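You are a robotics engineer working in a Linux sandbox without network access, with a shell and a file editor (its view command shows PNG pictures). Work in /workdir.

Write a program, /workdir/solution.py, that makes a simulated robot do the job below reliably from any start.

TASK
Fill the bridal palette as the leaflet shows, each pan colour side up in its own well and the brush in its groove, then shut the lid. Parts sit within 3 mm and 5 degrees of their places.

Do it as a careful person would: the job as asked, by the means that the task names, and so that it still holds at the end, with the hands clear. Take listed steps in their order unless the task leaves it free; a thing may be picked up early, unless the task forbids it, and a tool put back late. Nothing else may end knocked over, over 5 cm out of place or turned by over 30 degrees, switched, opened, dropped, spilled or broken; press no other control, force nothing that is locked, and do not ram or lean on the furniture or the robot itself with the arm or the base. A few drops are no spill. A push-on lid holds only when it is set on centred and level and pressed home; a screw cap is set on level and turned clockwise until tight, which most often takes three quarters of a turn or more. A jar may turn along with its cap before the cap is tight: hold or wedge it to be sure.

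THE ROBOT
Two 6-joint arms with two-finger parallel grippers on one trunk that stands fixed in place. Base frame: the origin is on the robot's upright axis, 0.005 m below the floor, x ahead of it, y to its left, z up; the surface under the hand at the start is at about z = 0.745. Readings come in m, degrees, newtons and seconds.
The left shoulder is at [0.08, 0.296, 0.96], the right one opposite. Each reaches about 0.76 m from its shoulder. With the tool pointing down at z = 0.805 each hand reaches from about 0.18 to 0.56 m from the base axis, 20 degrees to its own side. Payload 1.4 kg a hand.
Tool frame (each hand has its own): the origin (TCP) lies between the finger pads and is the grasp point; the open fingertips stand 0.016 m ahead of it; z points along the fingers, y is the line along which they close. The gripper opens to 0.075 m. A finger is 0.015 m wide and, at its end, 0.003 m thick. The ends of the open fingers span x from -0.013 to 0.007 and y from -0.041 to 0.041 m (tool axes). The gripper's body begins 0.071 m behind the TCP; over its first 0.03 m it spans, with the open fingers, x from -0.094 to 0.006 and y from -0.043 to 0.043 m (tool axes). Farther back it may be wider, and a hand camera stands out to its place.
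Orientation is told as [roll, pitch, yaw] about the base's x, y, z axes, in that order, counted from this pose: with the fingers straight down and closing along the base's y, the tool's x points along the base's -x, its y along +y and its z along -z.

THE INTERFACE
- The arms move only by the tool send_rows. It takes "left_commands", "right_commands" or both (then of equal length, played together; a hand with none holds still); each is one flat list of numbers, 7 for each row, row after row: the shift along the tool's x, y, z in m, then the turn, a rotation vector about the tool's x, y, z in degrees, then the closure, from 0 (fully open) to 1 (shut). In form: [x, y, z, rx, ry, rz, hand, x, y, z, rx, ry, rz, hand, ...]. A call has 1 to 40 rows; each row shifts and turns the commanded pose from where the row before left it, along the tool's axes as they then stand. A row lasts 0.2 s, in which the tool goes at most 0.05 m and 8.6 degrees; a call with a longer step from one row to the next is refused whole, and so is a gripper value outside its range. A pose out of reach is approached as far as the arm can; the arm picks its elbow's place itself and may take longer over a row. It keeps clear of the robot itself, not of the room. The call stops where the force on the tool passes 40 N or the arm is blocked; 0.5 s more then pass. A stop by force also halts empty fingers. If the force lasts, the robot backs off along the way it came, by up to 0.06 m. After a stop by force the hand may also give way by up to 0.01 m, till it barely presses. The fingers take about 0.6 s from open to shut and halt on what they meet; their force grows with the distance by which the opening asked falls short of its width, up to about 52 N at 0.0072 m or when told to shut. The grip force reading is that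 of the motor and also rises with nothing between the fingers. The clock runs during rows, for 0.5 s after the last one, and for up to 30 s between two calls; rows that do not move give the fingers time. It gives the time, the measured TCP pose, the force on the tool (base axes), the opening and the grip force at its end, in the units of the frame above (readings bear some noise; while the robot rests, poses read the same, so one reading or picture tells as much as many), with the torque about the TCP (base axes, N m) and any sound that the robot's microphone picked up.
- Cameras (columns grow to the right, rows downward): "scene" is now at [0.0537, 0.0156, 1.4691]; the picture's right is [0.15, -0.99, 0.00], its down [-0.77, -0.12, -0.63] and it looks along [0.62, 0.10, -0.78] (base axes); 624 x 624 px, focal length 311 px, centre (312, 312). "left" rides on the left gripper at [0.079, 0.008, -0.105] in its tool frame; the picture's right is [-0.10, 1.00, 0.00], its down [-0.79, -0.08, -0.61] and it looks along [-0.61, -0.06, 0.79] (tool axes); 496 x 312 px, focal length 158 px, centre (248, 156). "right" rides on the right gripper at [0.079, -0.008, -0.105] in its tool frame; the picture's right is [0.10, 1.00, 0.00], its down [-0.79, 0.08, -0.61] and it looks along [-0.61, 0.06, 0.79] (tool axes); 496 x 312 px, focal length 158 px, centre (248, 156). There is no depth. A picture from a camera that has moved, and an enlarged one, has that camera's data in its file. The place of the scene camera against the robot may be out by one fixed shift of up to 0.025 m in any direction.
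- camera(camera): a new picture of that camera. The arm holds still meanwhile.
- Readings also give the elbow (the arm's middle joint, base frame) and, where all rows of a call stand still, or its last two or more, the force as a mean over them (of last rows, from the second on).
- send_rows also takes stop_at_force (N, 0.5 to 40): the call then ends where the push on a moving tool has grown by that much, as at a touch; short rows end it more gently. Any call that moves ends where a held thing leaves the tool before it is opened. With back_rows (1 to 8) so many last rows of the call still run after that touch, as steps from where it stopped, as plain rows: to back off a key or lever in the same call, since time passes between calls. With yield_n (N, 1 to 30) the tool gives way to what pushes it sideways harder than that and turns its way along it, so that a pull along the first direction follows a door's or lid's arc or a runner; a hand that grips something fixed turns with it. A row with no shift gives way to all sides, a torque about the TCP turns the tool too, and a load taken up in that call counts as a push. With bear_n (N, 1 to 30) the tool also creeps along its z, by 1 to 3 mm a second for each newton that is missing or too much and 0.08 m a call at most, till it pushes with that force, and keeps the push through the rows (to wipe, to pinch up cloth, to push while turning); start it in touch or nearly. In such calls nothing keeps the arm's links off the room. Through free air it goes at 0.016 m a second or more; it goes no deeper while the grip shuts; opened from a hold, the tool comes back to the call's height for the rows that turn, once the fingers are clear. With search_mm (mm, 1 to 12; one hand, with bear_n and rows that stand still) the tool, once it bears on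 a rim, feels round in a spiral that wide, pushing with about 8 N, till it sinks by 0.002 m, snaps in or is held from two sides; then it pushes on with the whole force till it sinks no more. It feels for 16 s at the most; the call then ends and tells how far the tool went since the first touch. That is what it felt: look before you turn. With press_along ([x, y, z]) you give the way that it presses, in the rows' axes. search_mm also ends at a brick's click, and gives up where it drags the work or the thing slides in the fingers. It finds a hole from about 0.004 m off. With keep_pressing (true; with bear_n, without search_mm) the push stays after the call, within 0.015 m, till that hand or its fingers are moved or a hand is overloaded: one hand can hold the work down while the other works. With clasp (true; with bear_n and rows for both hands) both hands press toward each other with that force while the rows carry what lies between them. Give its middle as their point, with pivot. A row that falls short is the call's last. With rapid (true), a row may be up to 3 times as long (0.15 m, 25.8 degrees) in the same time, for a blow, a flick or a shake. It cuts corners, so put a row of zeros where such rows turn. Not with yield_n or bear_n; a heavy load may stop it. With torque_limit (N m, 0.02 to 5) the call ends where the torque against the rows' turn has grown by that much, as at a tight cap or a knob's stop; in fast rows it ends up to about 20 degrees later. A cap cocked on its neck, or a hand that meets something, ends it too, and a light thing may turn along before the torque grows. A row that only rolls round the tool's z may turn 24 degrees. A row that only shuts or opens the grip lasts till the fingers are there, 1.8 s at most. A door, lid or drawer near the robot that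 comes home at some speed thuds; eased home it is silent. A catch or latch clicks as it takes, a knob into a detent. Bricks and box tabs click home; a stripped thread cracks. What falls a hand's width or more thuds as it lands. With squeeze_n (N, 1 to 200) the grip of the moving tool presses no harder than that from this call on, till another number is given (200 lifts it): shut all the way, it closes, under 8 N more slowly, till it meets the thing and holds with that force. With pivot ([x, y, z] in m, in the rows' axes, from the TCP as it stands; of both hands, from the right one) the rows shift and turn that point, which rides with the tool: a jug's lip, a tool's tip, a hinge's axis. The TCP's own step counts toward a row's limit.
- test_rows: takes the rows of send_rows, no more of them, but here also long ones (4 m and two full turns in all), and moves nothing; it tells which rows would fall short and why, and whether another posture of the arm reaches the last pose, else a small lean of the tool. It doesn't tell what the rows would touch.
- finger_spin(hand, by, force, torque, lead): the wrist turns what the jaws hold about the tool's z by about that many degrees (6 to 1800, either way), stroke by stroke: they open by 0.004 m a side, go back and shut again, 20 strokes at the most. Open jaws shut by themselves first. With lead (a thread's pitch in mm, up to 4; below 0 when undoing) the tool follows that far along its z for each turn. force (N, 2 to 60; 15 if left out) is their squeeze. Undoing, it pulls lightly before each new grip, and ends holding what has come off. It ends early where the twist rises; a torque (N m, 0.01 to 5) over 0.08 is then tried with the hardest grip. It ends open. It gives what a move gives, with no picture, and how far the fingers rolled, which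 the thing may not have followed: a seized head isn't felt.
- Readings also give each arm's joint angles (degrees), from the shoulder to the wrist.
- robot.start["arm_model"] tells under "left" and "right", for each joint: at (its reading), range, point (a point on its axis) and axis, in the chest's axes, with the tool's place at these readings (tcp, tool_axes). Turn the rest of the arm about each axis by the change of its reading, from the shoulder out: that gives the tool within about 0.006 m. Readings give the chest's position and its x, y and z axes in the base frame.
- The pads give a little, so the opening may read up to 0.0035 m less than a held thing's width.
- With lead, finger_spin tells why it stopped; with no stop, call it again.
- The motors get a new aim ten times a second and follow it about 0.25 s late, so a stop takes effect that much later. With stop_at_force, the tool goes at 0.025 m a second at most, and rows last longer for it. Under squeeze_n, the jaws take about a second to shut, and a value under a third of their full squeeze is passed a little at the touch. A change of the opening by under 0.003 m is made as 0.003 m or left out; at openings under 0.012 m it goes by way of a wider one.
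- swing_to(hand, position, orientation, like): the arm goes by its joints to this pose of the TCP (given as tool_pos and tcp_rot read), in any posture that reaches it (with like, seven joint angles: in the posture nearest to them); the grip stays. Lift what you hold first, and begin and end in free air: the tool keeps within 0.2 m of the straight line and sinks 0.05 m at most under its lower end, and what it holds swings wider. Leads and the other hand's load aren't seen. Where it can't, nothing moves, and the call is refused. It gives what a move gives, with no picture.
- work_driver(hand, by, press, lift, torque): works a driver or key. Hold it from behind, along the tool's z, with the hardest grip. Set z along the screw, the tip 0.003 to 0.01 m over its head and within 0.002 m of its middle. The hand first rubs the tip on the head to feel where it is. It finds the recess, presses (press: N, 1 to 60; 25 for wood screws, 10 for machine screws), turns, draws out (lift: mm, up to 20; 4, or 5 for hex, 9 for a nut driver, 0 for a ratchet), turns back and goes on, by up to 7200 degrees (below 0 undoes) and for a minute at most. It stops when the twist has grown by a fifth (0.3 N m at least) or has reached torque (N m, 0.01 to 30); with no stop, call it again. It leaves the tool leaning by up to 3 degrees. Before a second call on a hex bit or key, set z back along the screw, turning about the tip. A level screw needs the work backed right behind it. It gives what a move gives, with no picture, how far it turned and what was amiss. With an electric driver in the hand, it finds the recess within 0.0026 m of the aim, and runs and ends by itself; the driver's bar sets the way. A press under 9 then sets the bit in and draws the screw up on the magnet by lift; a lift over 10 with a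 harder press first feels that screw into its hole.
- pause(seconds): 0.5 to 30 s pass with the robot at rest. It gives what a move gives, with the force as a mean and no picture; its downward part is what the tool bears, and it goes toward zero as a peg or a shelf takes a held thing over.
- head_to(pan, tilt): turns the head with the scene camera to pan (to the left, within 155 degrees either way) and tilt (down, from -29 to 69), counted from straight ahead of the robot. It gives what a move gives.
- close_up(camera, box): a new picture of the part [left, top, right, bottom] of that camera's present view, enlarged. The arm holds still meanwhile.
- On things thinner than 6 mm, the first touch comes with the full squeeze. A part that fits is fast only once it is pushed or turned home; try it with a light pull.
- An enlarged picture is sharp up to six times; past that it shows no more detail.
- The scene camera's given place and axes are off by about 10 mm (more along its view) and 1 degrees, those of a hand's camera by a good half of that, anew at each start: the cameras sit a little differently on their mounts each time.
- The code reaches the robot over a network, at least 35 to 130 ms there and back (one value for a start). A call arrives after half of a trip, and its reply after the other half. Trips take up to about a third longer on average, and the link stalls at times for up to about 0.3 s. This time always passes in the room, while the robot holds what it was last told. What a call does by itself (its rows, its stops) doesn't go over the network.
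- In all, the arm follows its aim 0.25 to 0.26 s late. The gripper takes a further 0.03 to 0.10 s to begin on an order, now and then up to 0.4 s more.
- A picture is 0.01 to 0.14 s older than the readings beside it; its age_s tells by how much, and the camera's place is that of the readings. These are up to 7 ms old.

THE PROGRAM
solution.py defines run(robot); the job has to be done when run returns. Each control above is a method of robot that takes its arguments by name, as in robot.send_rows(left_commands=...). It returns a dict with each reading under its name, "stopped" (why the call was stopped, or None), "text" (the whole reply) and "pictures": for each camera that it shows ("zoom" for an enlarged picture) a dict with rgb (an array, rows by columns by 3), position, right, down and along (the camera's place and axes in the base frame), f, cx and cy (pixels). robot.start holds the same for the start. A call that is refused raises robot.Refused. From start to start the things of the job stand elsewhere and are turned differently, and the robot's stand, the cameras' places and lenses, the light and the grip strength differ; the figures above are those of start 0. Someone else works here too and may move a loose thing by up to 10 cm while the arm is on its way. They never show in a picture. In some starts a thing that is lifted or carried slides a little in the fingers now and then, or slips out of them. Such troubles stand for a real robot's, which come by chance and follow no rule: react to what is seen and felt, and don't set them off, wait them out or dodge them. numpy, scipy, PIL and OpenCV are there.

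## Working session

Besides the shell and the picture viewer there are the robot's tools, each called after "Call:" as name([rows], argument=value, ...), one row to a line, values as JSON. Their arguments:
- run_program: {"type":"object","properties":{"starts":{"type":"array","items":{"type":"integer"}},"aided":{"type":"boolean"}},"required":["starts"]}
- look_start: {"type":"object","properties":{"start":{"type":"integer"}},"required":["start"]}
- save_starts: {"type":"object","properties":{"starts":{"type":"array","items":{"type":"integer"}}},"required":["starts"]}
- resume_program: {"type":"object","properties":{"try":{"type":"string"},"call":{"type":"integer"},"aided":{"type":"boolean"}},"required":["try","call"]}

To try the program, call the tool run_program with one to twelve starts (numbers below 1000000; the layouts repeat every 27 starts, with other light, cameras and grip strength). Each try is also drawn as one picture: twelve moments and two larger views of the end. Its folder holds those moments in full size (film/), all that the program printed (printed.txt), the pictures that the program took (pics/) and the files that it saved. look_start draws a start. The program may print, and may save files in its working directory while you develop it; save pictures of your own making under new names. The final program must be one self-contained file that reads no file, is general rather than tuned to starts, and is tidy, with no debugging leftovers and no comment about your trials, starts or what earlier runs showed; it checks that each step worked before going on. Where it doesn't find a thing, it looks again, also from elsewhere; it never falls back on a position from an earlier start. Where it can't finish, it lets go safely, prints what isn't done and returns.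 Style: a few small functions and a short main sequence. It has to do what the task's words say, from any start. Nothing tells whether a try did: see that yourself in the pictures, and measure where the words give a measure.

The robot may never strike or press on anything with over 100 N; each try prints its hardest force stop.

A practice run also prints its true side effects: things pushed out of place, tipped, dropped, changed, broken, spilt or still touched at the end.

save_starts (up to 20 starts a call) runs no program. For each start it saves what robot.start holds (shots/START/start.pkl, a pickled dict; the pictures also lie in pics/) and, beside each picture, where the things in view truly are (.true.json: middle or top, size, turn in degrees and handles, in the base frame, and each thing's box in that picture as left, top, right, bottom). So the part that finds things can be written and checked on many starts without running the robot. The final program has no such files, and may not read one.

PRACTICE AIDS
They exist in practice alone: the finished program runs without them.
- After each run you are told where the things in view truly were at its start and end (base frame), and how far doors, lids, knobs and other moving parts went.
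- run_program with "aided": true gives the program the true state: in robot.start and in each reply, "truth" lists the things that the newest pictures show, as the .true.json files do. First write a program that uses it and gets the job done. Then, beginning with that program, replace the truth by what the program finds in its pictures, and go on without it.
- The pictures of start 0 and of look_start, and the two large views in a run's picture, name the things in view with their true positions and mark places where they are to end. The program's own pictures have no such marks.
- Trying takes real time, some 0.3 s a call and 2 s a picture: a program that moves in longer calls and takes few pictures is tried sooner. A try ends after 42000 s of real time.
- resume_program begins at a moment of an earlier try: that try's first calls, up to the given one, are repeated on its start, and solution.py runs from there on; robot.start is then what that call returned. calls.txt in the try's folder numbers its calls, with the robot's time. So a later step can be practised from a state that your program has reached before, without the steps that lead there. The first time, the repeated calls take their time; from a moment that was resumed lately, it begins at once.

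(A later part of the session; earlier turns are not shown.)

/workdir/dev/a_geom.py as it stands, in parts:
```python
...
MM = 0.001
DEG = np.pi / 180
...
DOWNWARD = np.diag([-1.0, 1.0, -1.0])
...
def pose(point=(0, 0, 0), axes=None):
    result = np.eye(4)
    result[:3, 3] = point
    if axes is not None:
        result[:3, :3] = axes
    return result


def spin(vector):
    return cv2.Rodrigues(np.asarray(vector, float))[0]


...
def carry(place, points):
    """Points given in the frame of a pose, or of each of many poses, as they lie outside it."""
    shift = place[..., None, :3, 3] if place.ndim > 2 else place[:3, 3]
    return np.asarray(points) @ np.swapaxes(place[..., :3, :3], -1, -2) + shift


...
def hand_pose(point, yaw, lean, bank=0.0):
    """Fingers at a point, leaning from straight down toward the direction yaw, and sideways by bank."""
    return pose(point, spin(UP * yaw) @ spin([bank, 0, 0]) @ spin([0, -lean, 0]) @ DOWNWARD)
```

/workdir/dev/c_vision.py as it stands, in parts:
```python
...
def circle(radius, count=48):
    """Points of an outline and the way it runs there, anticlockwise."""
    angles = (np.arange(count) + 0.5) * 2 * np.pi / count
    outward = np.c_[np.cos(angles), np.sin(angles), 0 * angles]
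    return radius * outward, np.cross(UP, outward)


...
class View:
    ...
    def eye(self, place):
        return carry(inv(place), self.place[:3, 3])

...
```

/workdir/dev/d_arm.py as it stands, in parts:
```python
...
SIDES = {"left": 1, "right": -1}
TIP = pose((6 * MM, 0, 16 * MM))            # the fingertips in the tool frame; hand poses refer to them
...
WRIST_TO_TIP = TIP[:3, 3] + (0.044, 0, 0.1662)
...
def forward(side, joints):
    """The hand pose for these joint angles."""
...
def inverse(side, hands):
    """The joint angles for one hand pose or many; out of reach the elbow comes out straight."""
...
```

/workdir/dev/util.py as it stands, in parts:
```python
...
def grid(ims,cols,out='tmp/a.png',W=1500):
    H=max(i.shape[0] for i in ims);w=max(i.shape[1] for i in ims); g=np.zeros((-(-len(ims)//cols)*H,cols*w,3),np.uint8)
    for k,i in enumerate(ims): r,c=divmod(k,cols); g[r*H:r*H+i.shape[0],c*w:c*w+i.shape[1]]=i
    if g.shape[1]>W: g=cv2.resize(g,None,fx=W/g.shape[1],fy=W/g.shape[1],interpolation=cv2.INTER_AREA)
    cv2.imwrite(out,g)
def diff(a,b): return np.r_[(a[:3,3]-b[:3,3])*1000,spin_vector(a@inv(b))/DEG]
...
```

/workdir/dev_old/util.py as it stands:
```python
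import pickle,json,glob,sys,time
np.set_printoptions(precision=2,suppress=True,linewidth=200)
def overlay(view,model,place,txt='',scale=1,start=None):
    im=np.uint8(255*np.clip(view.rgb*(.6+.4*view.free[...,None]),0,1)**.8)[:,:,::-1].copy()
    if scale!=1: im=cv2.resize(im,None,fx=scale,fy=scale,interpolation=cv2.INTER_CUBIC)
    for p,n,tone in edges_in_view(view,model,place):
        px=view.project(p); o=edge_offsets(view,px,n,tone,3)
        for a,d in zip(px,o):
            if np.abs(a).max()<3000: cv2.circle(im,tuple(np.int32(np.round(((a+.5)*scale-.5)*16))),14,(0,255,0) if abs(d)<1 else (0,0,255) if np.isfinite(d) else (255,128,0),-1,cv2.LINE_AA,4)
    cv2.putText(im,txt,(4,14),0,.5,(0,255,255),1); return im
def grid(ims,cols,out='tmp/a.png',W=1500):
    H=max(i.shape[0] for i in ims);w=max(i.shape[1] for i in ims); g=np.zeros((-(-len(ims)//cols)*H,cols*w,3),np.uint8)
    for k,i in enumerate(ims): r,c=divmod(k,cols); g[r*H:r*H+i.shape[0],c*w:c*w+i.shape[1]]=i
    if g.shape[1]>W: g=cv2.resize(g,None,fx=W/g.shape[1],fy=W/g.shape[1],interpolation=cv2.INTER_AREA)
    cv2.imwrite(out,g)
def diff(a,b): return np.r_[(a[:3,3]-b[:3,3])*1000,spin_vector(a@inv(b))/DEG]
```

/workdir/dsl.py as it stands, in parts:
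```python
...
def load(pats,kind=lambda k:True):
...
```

```bash
cd /workdir && cat dsl.py && cat > tmp/bd.py <<'E'
import pickle,re,sys
sys.path.insert(0,'.')
from dsl import *
t=pickle.load(open('runs/013_start0/t.pkl','rb'))
for y,yaw,lean,z,txt in t:
    m=re.search(r'fall short: row (\d+)',txt)
    if not m: print(y,yaw,lean,z,txt[:50]); continue
    k=int(m[1])-1; why=re.search(r'\(row \d+: ([^;]*);',txt)[1]; sh=float(re.search(r'short by ([\d.]+)',txt)[1])
    x=0.40-0.007*k+sh
    H=hand_pose((x,y,z),yaw*DEG,lean*DEG)
    f=lambda p:carry(H,np.array(p)*MM)[[0,2]].round(3).tolist()
    print(y,yaw,lean,z,round(x,3),why[-14:],'cam',f((90,0,-123)),'wrist',f(-WRIST_TO_TIP*1000),'bodyfar',f((-100,0,-87)),(inverse('left',H)/DEG).round(0))
E
python3 tmp/bd.py
```

```text
import glob
for f in sorted(glob.glob('dev/[a-y]_*.py'))+['dev/util.py']: exec(compile(open(f).read(),f,'exec'))
def load(pats,kind=lambda k:True):
    for pat in pats:
      for d in sorted(glob.glob(pat)):
        s,rec=pickle.load(open(d+'/rec.pkl','rb'))
        for e in pickle.load(open(d+'/ds.pkl','rb')):
            if not kind(e['kind']): continue
            p=dict(rec[e['i']-1][2]['pictures']['zoom']); p['rgb']=cv2.imdecode(p['rgb'],1)
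            v=View(p,e['eye'],e['gains']); v.free=np.float32(np.unpackbits(e['free'])[:v.free.size].reshape(v.free.shape))
            e['view']=v; e['tag']=d[5:].replace('start','')+':'+str(e['i']); yield e
0.3 -90 0 0.76 0.227 e robot's body cam [0.227, 0.883] wrist [0.227, 0.942] bodyfar [0.227, 0.847] [-17.   2. 157.  21.  -0.  73.]
0.3 -90 0 0.8 0.221 e robot's body cam [0.221, 0.923] wrist [0.221, 0.982] bodyfar [0.221, 0.887] [-17.  -9. 154.  36.  -0.  73.]
0.3 -90 0 0.86 0.187 e robot's body cam [0.187, 0.983] wrist [0.187, 1.042] bodyfar [0.187, 0.947] [-21. -28. 149.  58.  -0.  69.]
0.3 -90 15 0.76 0.227 e robot's body cam [0.227, 0.856] wrist [0.227, 0.949] bodyfar [0.227, 0.87] [ -0.  -1. 158.  23.  15.  90.]
0.3 -90 15 0.8 0.222 e robot's body cam [0.222, 0.896] wrist [0.222, 0.989] bodyfar [0.222, 0.91] [ -0. -13. 154.  38.  15.  90.]
0.3 -90 15 0.86 0.192 e robot's body cam [0.192, 0.956] wrist [0.192, 1.049] bodyfar [0.192, 0.97] [ -0. -30. 149.  61.  15.  89.]
0.3 -90 35 0.76 0.227 e robot's body cam [0.227, 0.809] wrist [0.227, 0.938] bodyfar [0.227, 0.889] [ 21.   8. 152.  33.  32. 115.]
0.3 -90 35 0.8 0.227 e robot's body cam [0.227, 0.849] wrist [0.227, 0.978] bodyfar [0.227, 0.929] [ 21.  -1. 149.  47.  32. 115.]
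0.3 -90 35 0.86 0.203  the shoulder) cam [0.203, 0.909] wrist [0.203, 1.038] bodyfar [0.203, 0.989] [ 24. -16. 144.  68.  32. 118.]
0.3 -45 0 0.76 0.207 e robot's body cam [0.143, 0.883] wrist [0.242, 0.942] bodyfar [0.278, 0.847] [-11.   5. 154.  21.  -0.  34.]
0.3 -45 0 0.8 0.202 e robot's body cam [0.138, 0.923] wrist [0.237, 0.982] bodyfar [0.273, 0.887] [-11.  -6. 151.  35.  -0.  34.]
0.3 -45 0 0.86 0.149 e robot's body cam [0.085, 0.983] wrist [0.184, 1.042] bodyfar [0.22, 0.947] [-16. -30. 150.  60.  -0.  29.]
0.3 -45 15 0.76 0.244 e robot's body cam [0.16, 0.856] wrist [0.245, 0.949] bodyfar [0.296, 0.87] [ -0.   0. 157.  12.  10.  44.]
0.3 -45 15 0.8 0.215 e robot's body cam [0.131, 0.896] wrist [0.216, 0.989] bodyfar [0.267, 0.91] [ -0. -18. 158.  29.  10.  44.]
0.3 -45 15 0.86 0.175 e robot's body cam [0.091, 0.956] wrist [0.176, 1.049] bodyfar [0.227, 0.97] [ -0. -39. 153.  56.  10.  44.]
0.3 -45 35 0.76 0.276 e robot's body cam [0.174, 0.809] wrist [0.231, 0.938] bodyfar [0.299, 0.889] [ 15.   0. 162.  -2.  30.  55.]
0.3 -45 35 0.8 0.275 e robot's body cam [0.173, 0.849] wrist [0.23, 0.978] bodyfar [0.298, 0.929] [ 15. -12. 158.  14.  30.  55.]
0.3 -45 35 0.86 0.192 e robot's body cam [0.09, 0.909] wrist [0.147, 1.038] bodyfar [0.215, 0.989] [ 27. -45. 157.  56.  33.  69.]
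0.3 0 0 0.76 0.198 e robot's body cam [0.108, 0.883] wrist [0.248, 0.942] bodyfar [0.298, 0.847] [  0.   5. 154.  21.  -0.   0.]
0.3 0 0 0.8 0.221 e robot's body cam [0.131, 0.923] wrist [0.271, 0.982] bodyfar [0.321, 0.887] [  0.   1. 145.  35.  -0.   0.]
0.3 0 0 0.86 0.217 e robot's body cam [0.127, 0.983] wrist [0.267, 1.042] bodyfar [0.317, 0.947] [  0.  -9. 137.  52.  -0.   0.]
0.3 0 15 0.76 0.279 e robot's body cam [0.16, 0.856] wrist [0.28, 0.949] bodyfar [0.353, 0.87] [  0.   6. 150.   8.  -0.   0.]
0.3 0 15 0.8 0.236 e robot's body cam [0.117, 0.896] wrist [0.237, 0.989] bodyfar [0.31, 0.91] [  0. -13. 155.  23.  -0.   0.]
0.3 0 15 0.86 0.256 e robot's body cam [0.137, 0.956] wrist [0.257, 1.049] bodyfar [0.33, 0.97] [  0. -17. 142.  40.  -0.   0.]
0.3 0 35 0.76 0.323 e robot's body cam [0.179, 0.809] wrist [0.259, 0.938] bodyfar [0.355, 0.889] [  0.   5. 162. -22.  -0.   0.]
0.3 0 35 0.8 0.321 e robot's body cam [0.177, 0.849] wrist [0.257, 0.978] bodyfar [0.353, 0.929] [  0.  -9. 159.  -5.  -0.   0.]
0.3 0 35 0.86 0.279 e robot's body cam [0.135, 0.909] wrist [0.215, 1.038] bodyfar [0.311, 0.989] [  0. -34. 156.  22.  -0.   0.]
0.3 45 0 0.76 0.205 e robot's body cam [0.141, 0.883] wrist [0.24, 0.942] bodyfar [0.276, 0.847] [ 11.   4. 155.  21.  -0. -34.]
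0.3 45 0 0.8 0.202 e robot's body cam [0.138, 0.923] wrist [0.237, 0.982] bodyfar [0.273, 0.887] [ 11.  -6. 151.  35.  -0. -34.]
0.3 45 0 0.86 0.149 e robot's body cam [0.085, 0.983] wrist [0.184, 1.042] bodyfar [0.22, 0.947] [ 16. -30. 150.  60.  -0. -29.]
0.3 45 15 0.76 0.254 e robot's body cam [0.17, 0.856] wrist [0.255, 0.949] bodyfar [0.306, 0.87] [  0.   2. 155.  12. -11. -44.]
0.3 45 15 0.8 0.215 e robot's body cam [0.131, 0.896] wrist [0.216, 0.989] bodyfar [0.267, 0.91] [  0. -18. 158.  29. -10. -44.]
0.3 45 15 0.86 0.177 e robot's body cam [0.093, 0.956] wrist [0.178, 1.049] bodyfar [0.229, 0.97] [  0. -38. 153.  55. -10. -44.]
0.3 45 35 0.76 0.289 e robot's body cam [0.187, 0.809] wrist [0.244, 0.938] bodyfar [0.312, 0.889] [-14.   3. 160.  -3. -29. -53.]
0.3 45 35 0.8 0.284 e robot's body cam [0.182, 0.849] wrist [0.239, 0.978] bodyfar [0.307, 0.929] [-14. -10. 157.  13. -29. -54.]
0.3 45 35 0.86 0.192 e robot's body cam [0.09, 0.909] wrist [0.147, 1.038] bodyfar [0.215, 0.989] [-27. -45. 157.  56. -33. -69.]
0.0 -90 0 0.76 0.227 e robot's body cam [0.227, 0.883] wrist [0.227, 0.942] bodyfar [0.227, 0.847] [-64.  39. 102.  40.  -0.  26.]
0.0 -90 0 0.8 0.221 e robot's body cam [0.221, 0.923] wrist [0.221, 0.982] bodyfar [0.221, 0.887] [-65.  33. 100.  47.  -0.  25.]
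0.0 -90 0 0.86 every row is in reach
0.0 -90 15 0.76 0.227 e robot's body cam [0.227, 0.856] wrist [0.227, 0.949] bodyfar [0.227, 0.87] [-61.  28. 119.  20.   7.  28.]
0.0 -90 15 0.8 0.222 e robot's body cam [0.222, 0.896] wrist [0.222, 0.989] bodyfar [0.222, 0.91] [-62.  22. 117.  28.   7.  27.]
0.0 -90 15 0.86 0.183 e robot's body cam [0.183, 0.956] wrist [0.183, 1.049] bodyfar [0.183, 0.97] [-68.  12. 115.  40.   6.  22.]
0.0 -90 35 0.76 0.227 e robot's body cam [0.227, 0.809] wrist [0.227, 0.938] bodyfar [0.227, 0.889] [-55.  19. 139.  -9.  19.  30.]
0.0 -90 35 0.8 0.227 e robot's body cam [0.227, 0.849] wrist [0.227, 0.978] bodyfar [0.227, 0.929] [-55.  11. 137.   2.  19.  30.]
0.0 -90 35 0.86 0.199 e robot's body cam [0.199, 0.909] wrist [0.199, 1.038] bodyfar [0.199, 0.989] [-60.  -1. 134.  16.  17.  26.]
0.0 -45 0 0.76 0.207 e robot's body cam [0.143, 0.883] wrist [0.242, 0.942] bodyfar [0.278, 0.847] [-61.  38. 103.  39.  -0. -16.]
0.0 -45 0 0.8 0.202 e robot's body cam [0.138, 0.923] wrist [0.237, 0.982] bodyfar [0.273, 0.887] [-62.  32. 102.  46.  -0. -17.]
0.0 -45 0 0.86 every row is in reach
0.0 -45 15 0.76 0.244 e robot's body cam [0.16, 0.856] wrist [0.245, 0.949] bodyfar [0.296, 0.87] [-58.  29. 117.  19.  -3. -13.]
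0.0 -45 15 0.8 0.215 e robot's body cam [0.131, 0.896] wrist [0.216, 0.989] bodyfar [0.267, 0.91] [-63.  21. 118.  27.  -4. -17.]
0.0 -45 15 0.86 every row is in reach
0.0 -45 35 0.76 0.275 e robot's body cam [0.173, 0.809] wrist [0.23, 0.938] bodyfar [0.298, 0.889] [-56.  22. 136. -13.  -6.  -9.]
0.0 -45 35 0.8 0.275 e robot's body cam [0.173, 0.849] wrist [0.23, 0.978] bodyfar [0.298, 0.929] [-56.  14. 134.  -3.  -6.  -9.]
0.0 -45 35 0.86 0.192 e robot's body cam [0.09, 0.909] wrist [0.147, 1.038] bodyfar [0.215, 0.989] [-71.  -2. 135.  15. -15. -22.]
0.0 0 0 0.76 0.165 e robot's body cam [0.075, 0.883] wrist [0.215, 0.942] bodyfar [0.265, 0.847] [-63.  30. 116.  33.  -0. -63.]
0.0 0 0 0.8 0.165 e robot's body cam [0.075, 0.923] wrist [0.215, 0.982] bodyfar [0.265, 0.887] [-63.  25. 114.  42.  -0. -63.]
0.0 0 0 0.86 every row is in reach
0.0 0 15 0.76 0.279 e robot's body cam [0.16, 0.856] wrist [0.28, 0.949] bodyfar [0.353, 0.87] [-54.  33. 110.  28. -12. -53.]
0.0 0 15 0.8 0.181 e robot's body cam [0.062, 0.896] wrist [0.182, 0.989] bodyfar [0.255, 0.91] [-68.  20. 119.  35. -14. -67.]
0.0 0 15 0.86 0.165 e robot's body cam [0.046, 0.956] wrist [0.166, 1.049] bodyfar [0.239, 0.97] [-71.  13. 113.  49. -14. -70.]
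0.0 0 35 0.76 0.322 e robot's body cam [0.178, 0.809] wrist [0.258, 0.938] bodyfar [0.354, 0.889] [-57.  31. 118.  10. -29. -51.]
0.0 0 35 0.8 0.321 e robot's body cam [0.177, 0.849] wrist [0.257, 0.978] bodyfar [0.353, 0.929] [-57.  25. 116.  18. -29. -51.]
0.0 0 35 0.86 0.141 e robot's body cam [-0.003, 0.909] wrist [0.077, 1.038] bodyfar [0.173, 0.989] [-87.  11. 118.  49. -35. -86.]
0.0 45 0 0.76 0.205 e robot's body cam [0.141, 0.883] wrist [0.24, 0.942] bodyfar [0.276, 0.847] [ -56.   27.  121.   31.   -0. -101.]
0.0 45 0 0.8 0.202 e robot's body cam [0.138, 0.923] wrist [0.237, 0.982] bodyfar [0.273, 0.887] [ -56.   21.  119.   40.   -0. -101.]
0.0 45 0 0.86 every row is in reach
0.0 45 15 0.76 0.254 e robot's body cam [0.17, 0.856] wrist [0.255, 0.949] bodyfar [0.306, 0.87] [ -57.   33.  109.   41.  -15. -102.]
0.0 45 15 0.8 0.215 e robot's body cam [0.131, 0.896] wrist [0.216, 0.989] bodyfar [0.267, 0.91] [ -62.   25.  112.   48.  -14. -108.]
0.0 45 15 0.86 0.154  the shoulder) cam [0.07, 0.956] wrist [0.155, 1.049] bodyfar [0.206, 0.97] [ -72.   15.  110.   62.  -13. -118.]
0.0 45 35 0.76 0.289 e robot's body cam [0.187, 0.809] wrist [0.244, 0.938] bodyfar [0.312, 0.889] [ -62.   43.   96.   53.  -33. -110.]
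0.0 45 35 0.8 0.284 e robot's body cam [0.182, 0.849] wrist [0.239, 0.978] bodyfar [0.307, 0.929] [ -63.   38.   94.   60.  -33. -111.]
0.0 45 35 0.86 0.239  the shoulder) cam [0.137, 0.909] wrist [0.194, 1.038] bodyfar [0.262, 0.989] [ -69.   30.   93.   74.  -32. -118.]
```

```bash
cd /workdir && for r in 0 6 22; do echo == $r; grep -a "lid\|TROUBLE" runs/012_start$r/trace.txt | sed 's/  */ /g' | cut -c1-230 | head -18; done; cat replay.py
```

```text
== 0
[37] lid [([0.384, 0.019, 0.753], -91.0, 0), 124.5] [ 21.17 184.31 91.73] [-7.4, 4.2, 21.1] [1.5, -3.8, -0.5] []
[39] lid [([0.388, 0.018, 0.753], -90.0, 0), 123.6] [ 18.46 183.48 95.55] [-6.4, 3.6, 18.0] [4.8, -2.7, 3.8] []
[41] lid [([0.388, 0.018, 0.753], -90.0, 0), 107.2] [ 11.84 140.12 128.27] [-6.6, 3.0, 18.3] [3.5, -1.2, 1.8] []
[43] lid [([0.39, 0.016, 0.753], -91.0, 0), 80.4] [ -1.78 83.51 123.98] [-4.0, 3.2, 17.8] [-1.5, -2.6, 0.6] []
[45] lid [([0.39, 0.016, 0.753], -91.0, 0), 59.1] [ -0.62 39.61 115.17] [-4.9, 3.1, 15.9] [7.0, 6.3, 1.8] []
[47] lid [([0.39, 0.016, 0.753], -91.0, 0), 45.1] [ -2.58 9.31 103.93] [-5.0, 2.5, 15.4] [5.8, 5.2, 1.0] []
[51] lid [([0.39, 0.016, 0.753], -91.0, 0), 44.4] [ -3.1 7.68 103.03] [-2.9, 1.1, 0.9] [5.8, 4.8, 0.8] []
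[53] lid [([0.39, 0.016, 0.753], -91.0, 0), 39.9] [-1.81 3.53 93.45] [-1.7, 1.0, 1.2] [4.8, 4.1, 0.8] []
[55] lid [([0.39, 0.016, 0.753], -91.0, 0), 30.5] [-4.92 -5.73 74.96] [-1.5, 1.0, 1.9] [4.8, 3.7, 0.2] []
[57] lid [([0.391, 0.016, 0.753], -91.0, 0), 23.6] [-3.22 -7.47 60.56] [-2.1, 0.7, 1.3] [3.3, 2.9, 1.0] []
[59] lid [([0.391, 0.016, 0.753], -92.0, 0), 21.4] [-3.78 -7.6 55.85] [-1.3, 0.4, 1.2] [3.5, 1.9, 0.9] []
[61] lid [([0.392, 0.016, 0.753], -92.0, 0), 17.8] [-2.28 -7.7 47.96] [-1.7, 0.8, 1.8] [-0.3, -1.0, 1.8] []
[63] lid [([0.392, 0.016, 0.753], -93.0, 0), 9.3] [-0.83 -9.08 32.1 ] [-1.9, 1.0, 1.5] [2.5, 1.7, 0.5] []
[65] lid [([0.392, 0.016, 0.753], -93.0, 0), 5.9] [-2.24 -9.58 25.99] [-1.9, -0.1, 1.7] [1.5, 2.5, 0.5] []
[67] lid [([0.393, 0.016, 0.753], -93.0, 0), 3.5] [-2.49 -8.97 21.37] [-1.8, 1.5, 1.9] [1.3, 0.9, 2.2] []
[69] lid [([0.393, 0.016, 0.753], -93.0, 0), 2.2] [-2.15 -5.69 18.46] [-2.9, 0.8, 1.3] [4.2, 2.0, 7.2] []
[71] lid [([0.393, 0.016, 0.753], -93.0, 0), 2.0] [-3.71 -2.18 17.53] [-1.9, 1.3, 2.2] [3.8, 1.7, 8.6] []
== 6
[37] lid [([0.34, -0.064, 0.747], -89.0, 0), 134.8] [ 2.7 183.26 80.06] [0.7, 0.4, 2.7] [6.4, 1.9, -0.4] []
[39] lid [([0.332, -0.064, 0.747], -89.0, 0), 134.0] [ 0.25 170.57 86.82] [0.3, -0.5, 2.3] [6.9, 2.9, -1.5] []
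[41] lid [([0.307, -0.065, 0.747], -88.0, 0), 130.9] [ -1.08 131.41 107.91] [1.0, -0.1, 2.2] [5.6, 1.8, -0.6] []
[43] lid [([0.304, -0.065, 0.747], -88.0, 0), 130.8] [ 0.19 79.73 118. ] [0.2, 1.4, 2.4] [5.5, 2.8, 0.5] []
[45] lid [([0.304, -0.065, 0.747], -88.0, 0), 130.8] [ 0.33 40.21 115.21] [0.3, 0.9, 2.5] [6.2, 3.6, 0.4] []
[47] lid [([0.304, -0.065, 0.747], -88.0, 0), 130.8] [ -0.17 5.66 101.9 ] [1.2, -0.2, 2.2] [4.2, 3.8, 0.7] []
[51] lid [([0.304, -0.065, 0.747], -88.0, 0), 130.8] [ -0.6 5.39 102. ] [0.7, 1.7, -1.2] [5.0, 3.3, 0.4] []
[53] lid [([0.304, -0.065, 0.747], -88.0, 0), 130.8] [ -0.1 7.79 100.9 ] [-0.4, 1.5, -1.3] [3.2, 2.3, 0.4] []
[55] lid [([0.304, -0.065, 0.747], -88.0, 0), 130.8] [ -3.83 11.45 101.29] [0.2, 1.7, -1.5] [2.3, 1.5, 0.3] []
[57] lid [([0.304, -0.065, 0.747], -88.0, 0), 130.8] [-2.69 9.51 91.69] [0.2, 1.2, -1.1] [1.9, 1.2, -1.2] []
[59] lid [([0.304, -0.065, 0.747], -88.0, 0), 130.8] [-5.45 14.28 90.59] [0.3, 0.9, -1.0] [2.2, 1.6, 1.5] []
[61] lid [([0.304, -0.065, 0.747], -88.0, 0), 130.8] [-3.95 14.18 79.8 ] [1.0, 1.9, -0.4] [4.5, 1.5, 0.0] []
[63] lid [([0.304, -0.065, 0.747], -88.0, 0), 130.8] [-3.56 15.08 71.3 ] [0.8, 1.4, -1.4] [2.8, 1.9, -0.2] []
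[65] lid [([0.304, -0.065, 0.747], -88.0, 0), 130.8] [-5.17 16.93 67.39] [-0.2, 2.2, -1.8] [4.1, 1.4, -0.1] []
[67] lid [([0.304, -0.065, 0.747], -88.0, 0), 130.8] [-4.19 17.66 57.4 ] [-0.5, 1.1, -1.9] [4.8, 1.9, -1.5] []
[69] lid [([0.304, -0.065, 0.747], -88.0, 0), 130.8] [-3.82 17.54 49.3 ] [1.4, 1.9, -1.7] [4.2, 3.1, -0.8] []
[71] lid [([0.304, -0.065, 0.747], -88.0, 0), 130.8] [-3.73 17.78 40.9 ] [-0.6, 1.3, -1.1] [4.3, 3.0, -0.3] []
== 22
[37] lid [([0.351, -0.158, 0.751], -93.0, 0), 134.8] [ -1.66 181.18 81.59] [-0.1, -0.6, 2.5] [8.0, 1.0, -0.5] []
[39] lid [([0.346, -0.158, 0.751], -93.0, 0), 133.5] [ -0.63 171.09 88.88] [-0.8, 0.1, 2.7] [6.8, 1.8, -1.2] []
[41] lid [([0.329, -0.157, 0.751], -92.0, 0), 131.5] [ -1.62 122.1 105.96] [-1.4, 0.6, 2.0] [4.6, 1.4, -1.5] []
[43] lid [([0.329, -0.157, 0.751], -92.0, 0), 131.5] [ 0.43 78.2 119.58] [-0.6, 0.1, 1.7] [3.5, 1.4, -0.7] []
[45] lid [([0.329, -0.157, 0.751], -92.0, 0), 131.5] [ -1.05 37.7 116.5 ] [-1.0, -0.4, 2.1] [4.8, 1.3, 0.4] []
[47] lid [([0.329, -0.157, 0.751], -92.0, 0), 131.5] [ 0.24 4.75 102.61] [-0.4, -0.7, 2.0] [5.0, 1.8, 0.1] []
[51] lid [([0.329, -0.157, 0.751], -92.0, 0), 131.5] [ 0.32 -23.27 79. ] [-2.3, -2.9, -3.9] [2.8, 1.9, 0.3] []
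[53] lid [([0.329, -0.157, 0.751], -92.0, 0), 131.5] [ 0.76 -40.84 49.04] [-2.4, -4.3, -2.9] [0.1, 0.4, 2.1] []
[55] lid [([0.329, -0.157, 0.751], -92.0, 0), 131.5] [ 3.02 -49.14 28.26] [-2.6, -3.5, -2.9] [0.2, -0.6, 1.3] []
[57] lid [([0.329, -0.157, 0.751], -92.0, 0), 131.5] [ 1.63 -52.51 16.26] [-3.5, -3.0, -2.9] [-0.8, -1.5, 2.4] []
[59] lid [([0.329, -0.157, 0.751], -92.0, 0), 131.5] [ 2.74 -52.88 8.16] [-2.6, -3.8, -3.5] [-0.2, -0.8, 1.9] []
[61] lid [([0.329, -0.157, 0.751], -92.0, 0), 131.5] [ 4.72 -54.59 1.87] [-2.2, -4.2, -2.4] [-1.1, -1.4, 4.4] []
[63] lid [([0.329, -0.157, 0.751], -92.0, 0), 131.6] [ 4.09 -54.64 1.41] [-2.6, -3.0, -2.8] [-5.1, -4.2, 10.8] []
[65] lid [([0.329, -0.157, 0.751], -92.0, 0), 131.6] [ 4.73 -54.74 0.81] [-3.2, -3.5, -2.6] [-1.2, -0.9, 21.2] []
[67] lid [([0.329, -0.157, 0.751], -92.0, 0), 131.7] [ 3.39 -55.61 -0.09] [-2.0, -4.0, -3.3] [-3.7, -2.4, 29.2] []
[69] lid [([0.329, -0.157, 0.751], -92.0, 0), 131.8] [ 6.07 -56.03 -2.96] [-3.0, -3.2, -3.4] [-5.5, -2.9, 33.7] []
[70] TROUBLE the right arm was stopped: stopped in row 10 (right hand): the force on the tool passed its limit at 42 N (the readings are from after the stop); the commanded pose is now the measured one
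[87] lid [([0.328, -0.157, 0.751], -92.0, 0), 131.9] [ -1.51 181.32 81.03] [0.9, 0.9, 1.7] [7.2, 1.7, -0.7] ['stops so far: 1, the hardest at 42 N']
# python3 replay.py runs/NNN_startK : replays recorded replies through the present solution.py, output in tmp/rp
import sys,os,pickle,cv2,shutil
_OUT=os.environ.get('OUT','tmp/rp'); shutil.rmtree(_OUT,ignore_errors=True); os.makedirs(_OUT)
exec(compile(open('solution.py').read(),'solution.py','exec'))
class Replay:
    class Refused(Exception): pass
    def __init__(s,d): s.start,s.rec=pickle.load(open(d+'/rec.pkl','rb')); s.i=0
    def __getattr__(s,k):
        def f(**a):
            n,b,r=s.rec[s.i]; assert n==k and a.get('camera')==b.get('camera'),f'diverged at {s.i}'; s.i+=1
            return {**r,'pictures':{c:{**p,'rgb':cv2.imdecode(p['rgb'],1)} for c,p in r['pictures'].items()}}
        return f
if __name__=='__main__': run(Replay(sys.argv[1]))
```

```bash
cd /workdir && cat > tmp/kq.py <<'E'
import sys; sys.path.insert(0,'.')
from dsl import *
def jac(side,q):
    T=lambda q:forward(side,q)@inv(TIP)
    return np.array([diff(T(q+1e-5*e),T(q))*np.r_[[MM]*3,[DEG]*3]/1e-5 for e in np.eye(6)]).T
D=[]
for d in sys.argv[1:]:
    s,rec=pickle.load(open(d+'/rec.pkl','rb')); cmd={}
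    P=lambda p,o:pose(p,Rotation.from_euler('xyz',o,degrees=True).as_matrix()@DOWNWARD)
    for i,(k,a,r) in enumerate(rec):
        if k=='swing_to': cmd[a['hand']]=P(a['position'],a['orientation'])
        for h in SIDES:
            if k=='send_rows' and h+'_commands' in a and h in cmd:
                for row in np.reshape(a[h+'_commands'],(-1,7)): cmd[h]=cmd[h]@pose(row[:3],spin(row[3:6]*DEG))
                if r['stopped'] or any('out of reach' in x for x in r): del cmd[h]; continue
                q=inverse(h,P(r[h+'_tool_pos'],r[h+'_tcp_rot'])@TIP); c=inverse(h,cmd[h]@TIP)
                D.append(np.r_[(q-c)/DEG,jac(h,q).T@np.r_[r[h+'_contact_force'],r[h+'_torque']]])
D=np.array(D); print(len(D))
for j in range(6):
    p=np.polyfit(D[:,j],D[:,6+j],1); print(j,'Nm/deg',p,'Nm/rad',p[0]/DEG,'res',np.std(np.polyval(p,D[:,j])-D[:,6+j]),D[:,j].min(),D[:,j].max())
for r in D[np.argsort(-np.abs(D[:,7]))[:12]]: print(r)
E
python3 tmp/kq.py runs/012_start0 runs/012_start22 runs/011_start3
```

```text
235
0 Nm/deg [ 0.8  -0.06] Nm/rad 45.98602755470295 res 0.27427901965432316 -2.1312494114215577 0.8692911130103417
1 Nm/deg [0.39 0.01] Nm/rad 22.16349771544578 res 1.147767786701142 -5.990529064581692 2.1004322193443836
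2 Nm/deg [ 0.76 -0.01] Nm/rad 43.40982382560479 res 1.1112738836746006 -2.242755854870801 6.924434966765055
3 Nm/deg [0.11 0.28] Nm/rad 6.164552262807899 res 0.9562508794133925 -6.5222559232104595 9.29138896455524
4 Nm/deg [0.15 0.01] Nm/rad 8.865623036134537 res 0.12199301002727773 -1.7933603128031492 3.4566765457831905
5 Nm/deg [ 0.14 -0.01] Nm/rad 8.005025302814122 res 0.07643125242744758 -2.124789790342601 2.8361908181073034
[ 0.09 -5.99 -2.24  9.29  0.56 -0.85  0.09 -7.38 -2.57  1.89  0.09 -0.06]
[-0.2  -5.05 -1.93  7.46  0.73 -0.69 -0.02 -6.62 -2.76  1.35  0.09 -0.07]
[-0.1  -3.97 -1.2   1.73 -1.46  0.69 -0.42 -5.31 -1.62 -0.24 -0.51  0.14]
[ 0.24 -3.68 -1.64  5.79  0.72 -0.71 -0.02 -5.11 -2.74  0.57  0.11 -0.07]
[-0.37 -3.88 -1.61  8.15  1.25 -1.36 -0.45 -5.03 -1.4   1.57  0.52 -0.31]
[ 0.11 -2.2  -1.39  6.21  1.06 -0.64  0.03 -3.82 -1.93  0.6   0.12 -0.1 ]
[ 0.12 -1.65 -0.72  1.36 -0.02 -0.73 -0.73 -3.57 -2.59 -0.79  0.06  0.13]
[ 0.37 -1.09 -0.6   1.29  0.78 -0.34 -0.23 -2.36 -1.67 -0.54  0.03 -0.09]
[-0.12 -2.63 -1.76  6.27  0.91  0.66 -0.06 -2.3  -1.58  1.72  0.29 -0.06]
[-2.13 -3.34  3.1  -6.52  3.46 -0.63 -2.74 -2.29 -1.55 -0.79  0.68 -0.23]
[ 0.33 -1.77 -0.61  1.06  0.61 -0.7   0.   -2.24 -1.44 -0.28  0.15 -0.07]
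[-0.48 -1.99 -0.1   1.31 -0.81  0.37 -0.02 -1.97 -0.75  0.29 -0.11  0.07]
```

```bash
cd /workdir && cat >> tmp/kq.py <<'E'
ims=[]
for j in range(6):
    im=np.full((300,400,3),255,np.uint8); sx=190/np.abs(D[:,j]).max(); sy=140/np.abs(D[:,6+j]).max()
    cv2.line(im,(0,150),(400,150),(200,200,200));cv2.line(im,(200,0),(200,300),(200,200,200))
    for k,(x,y) in enumerate(D[:,[j,6+j]]): cv2.circle(im,(int(200+x*sx),int(150-y*sy)),2,(255-k,0,k),-1)
    cv2.putText(im,f'{j} x{190/sx:.1f} y{140/sy:.1f}',(4,14),0,.5,(0,0,0)); ims.append(im)
grid(ims,3)
E
rm -f tmp/a.png; python3 tmp/kq.py runs/012_start0 runs/012_start22 runs/011_start3 >/dev/null
```

```text
(no output)
```

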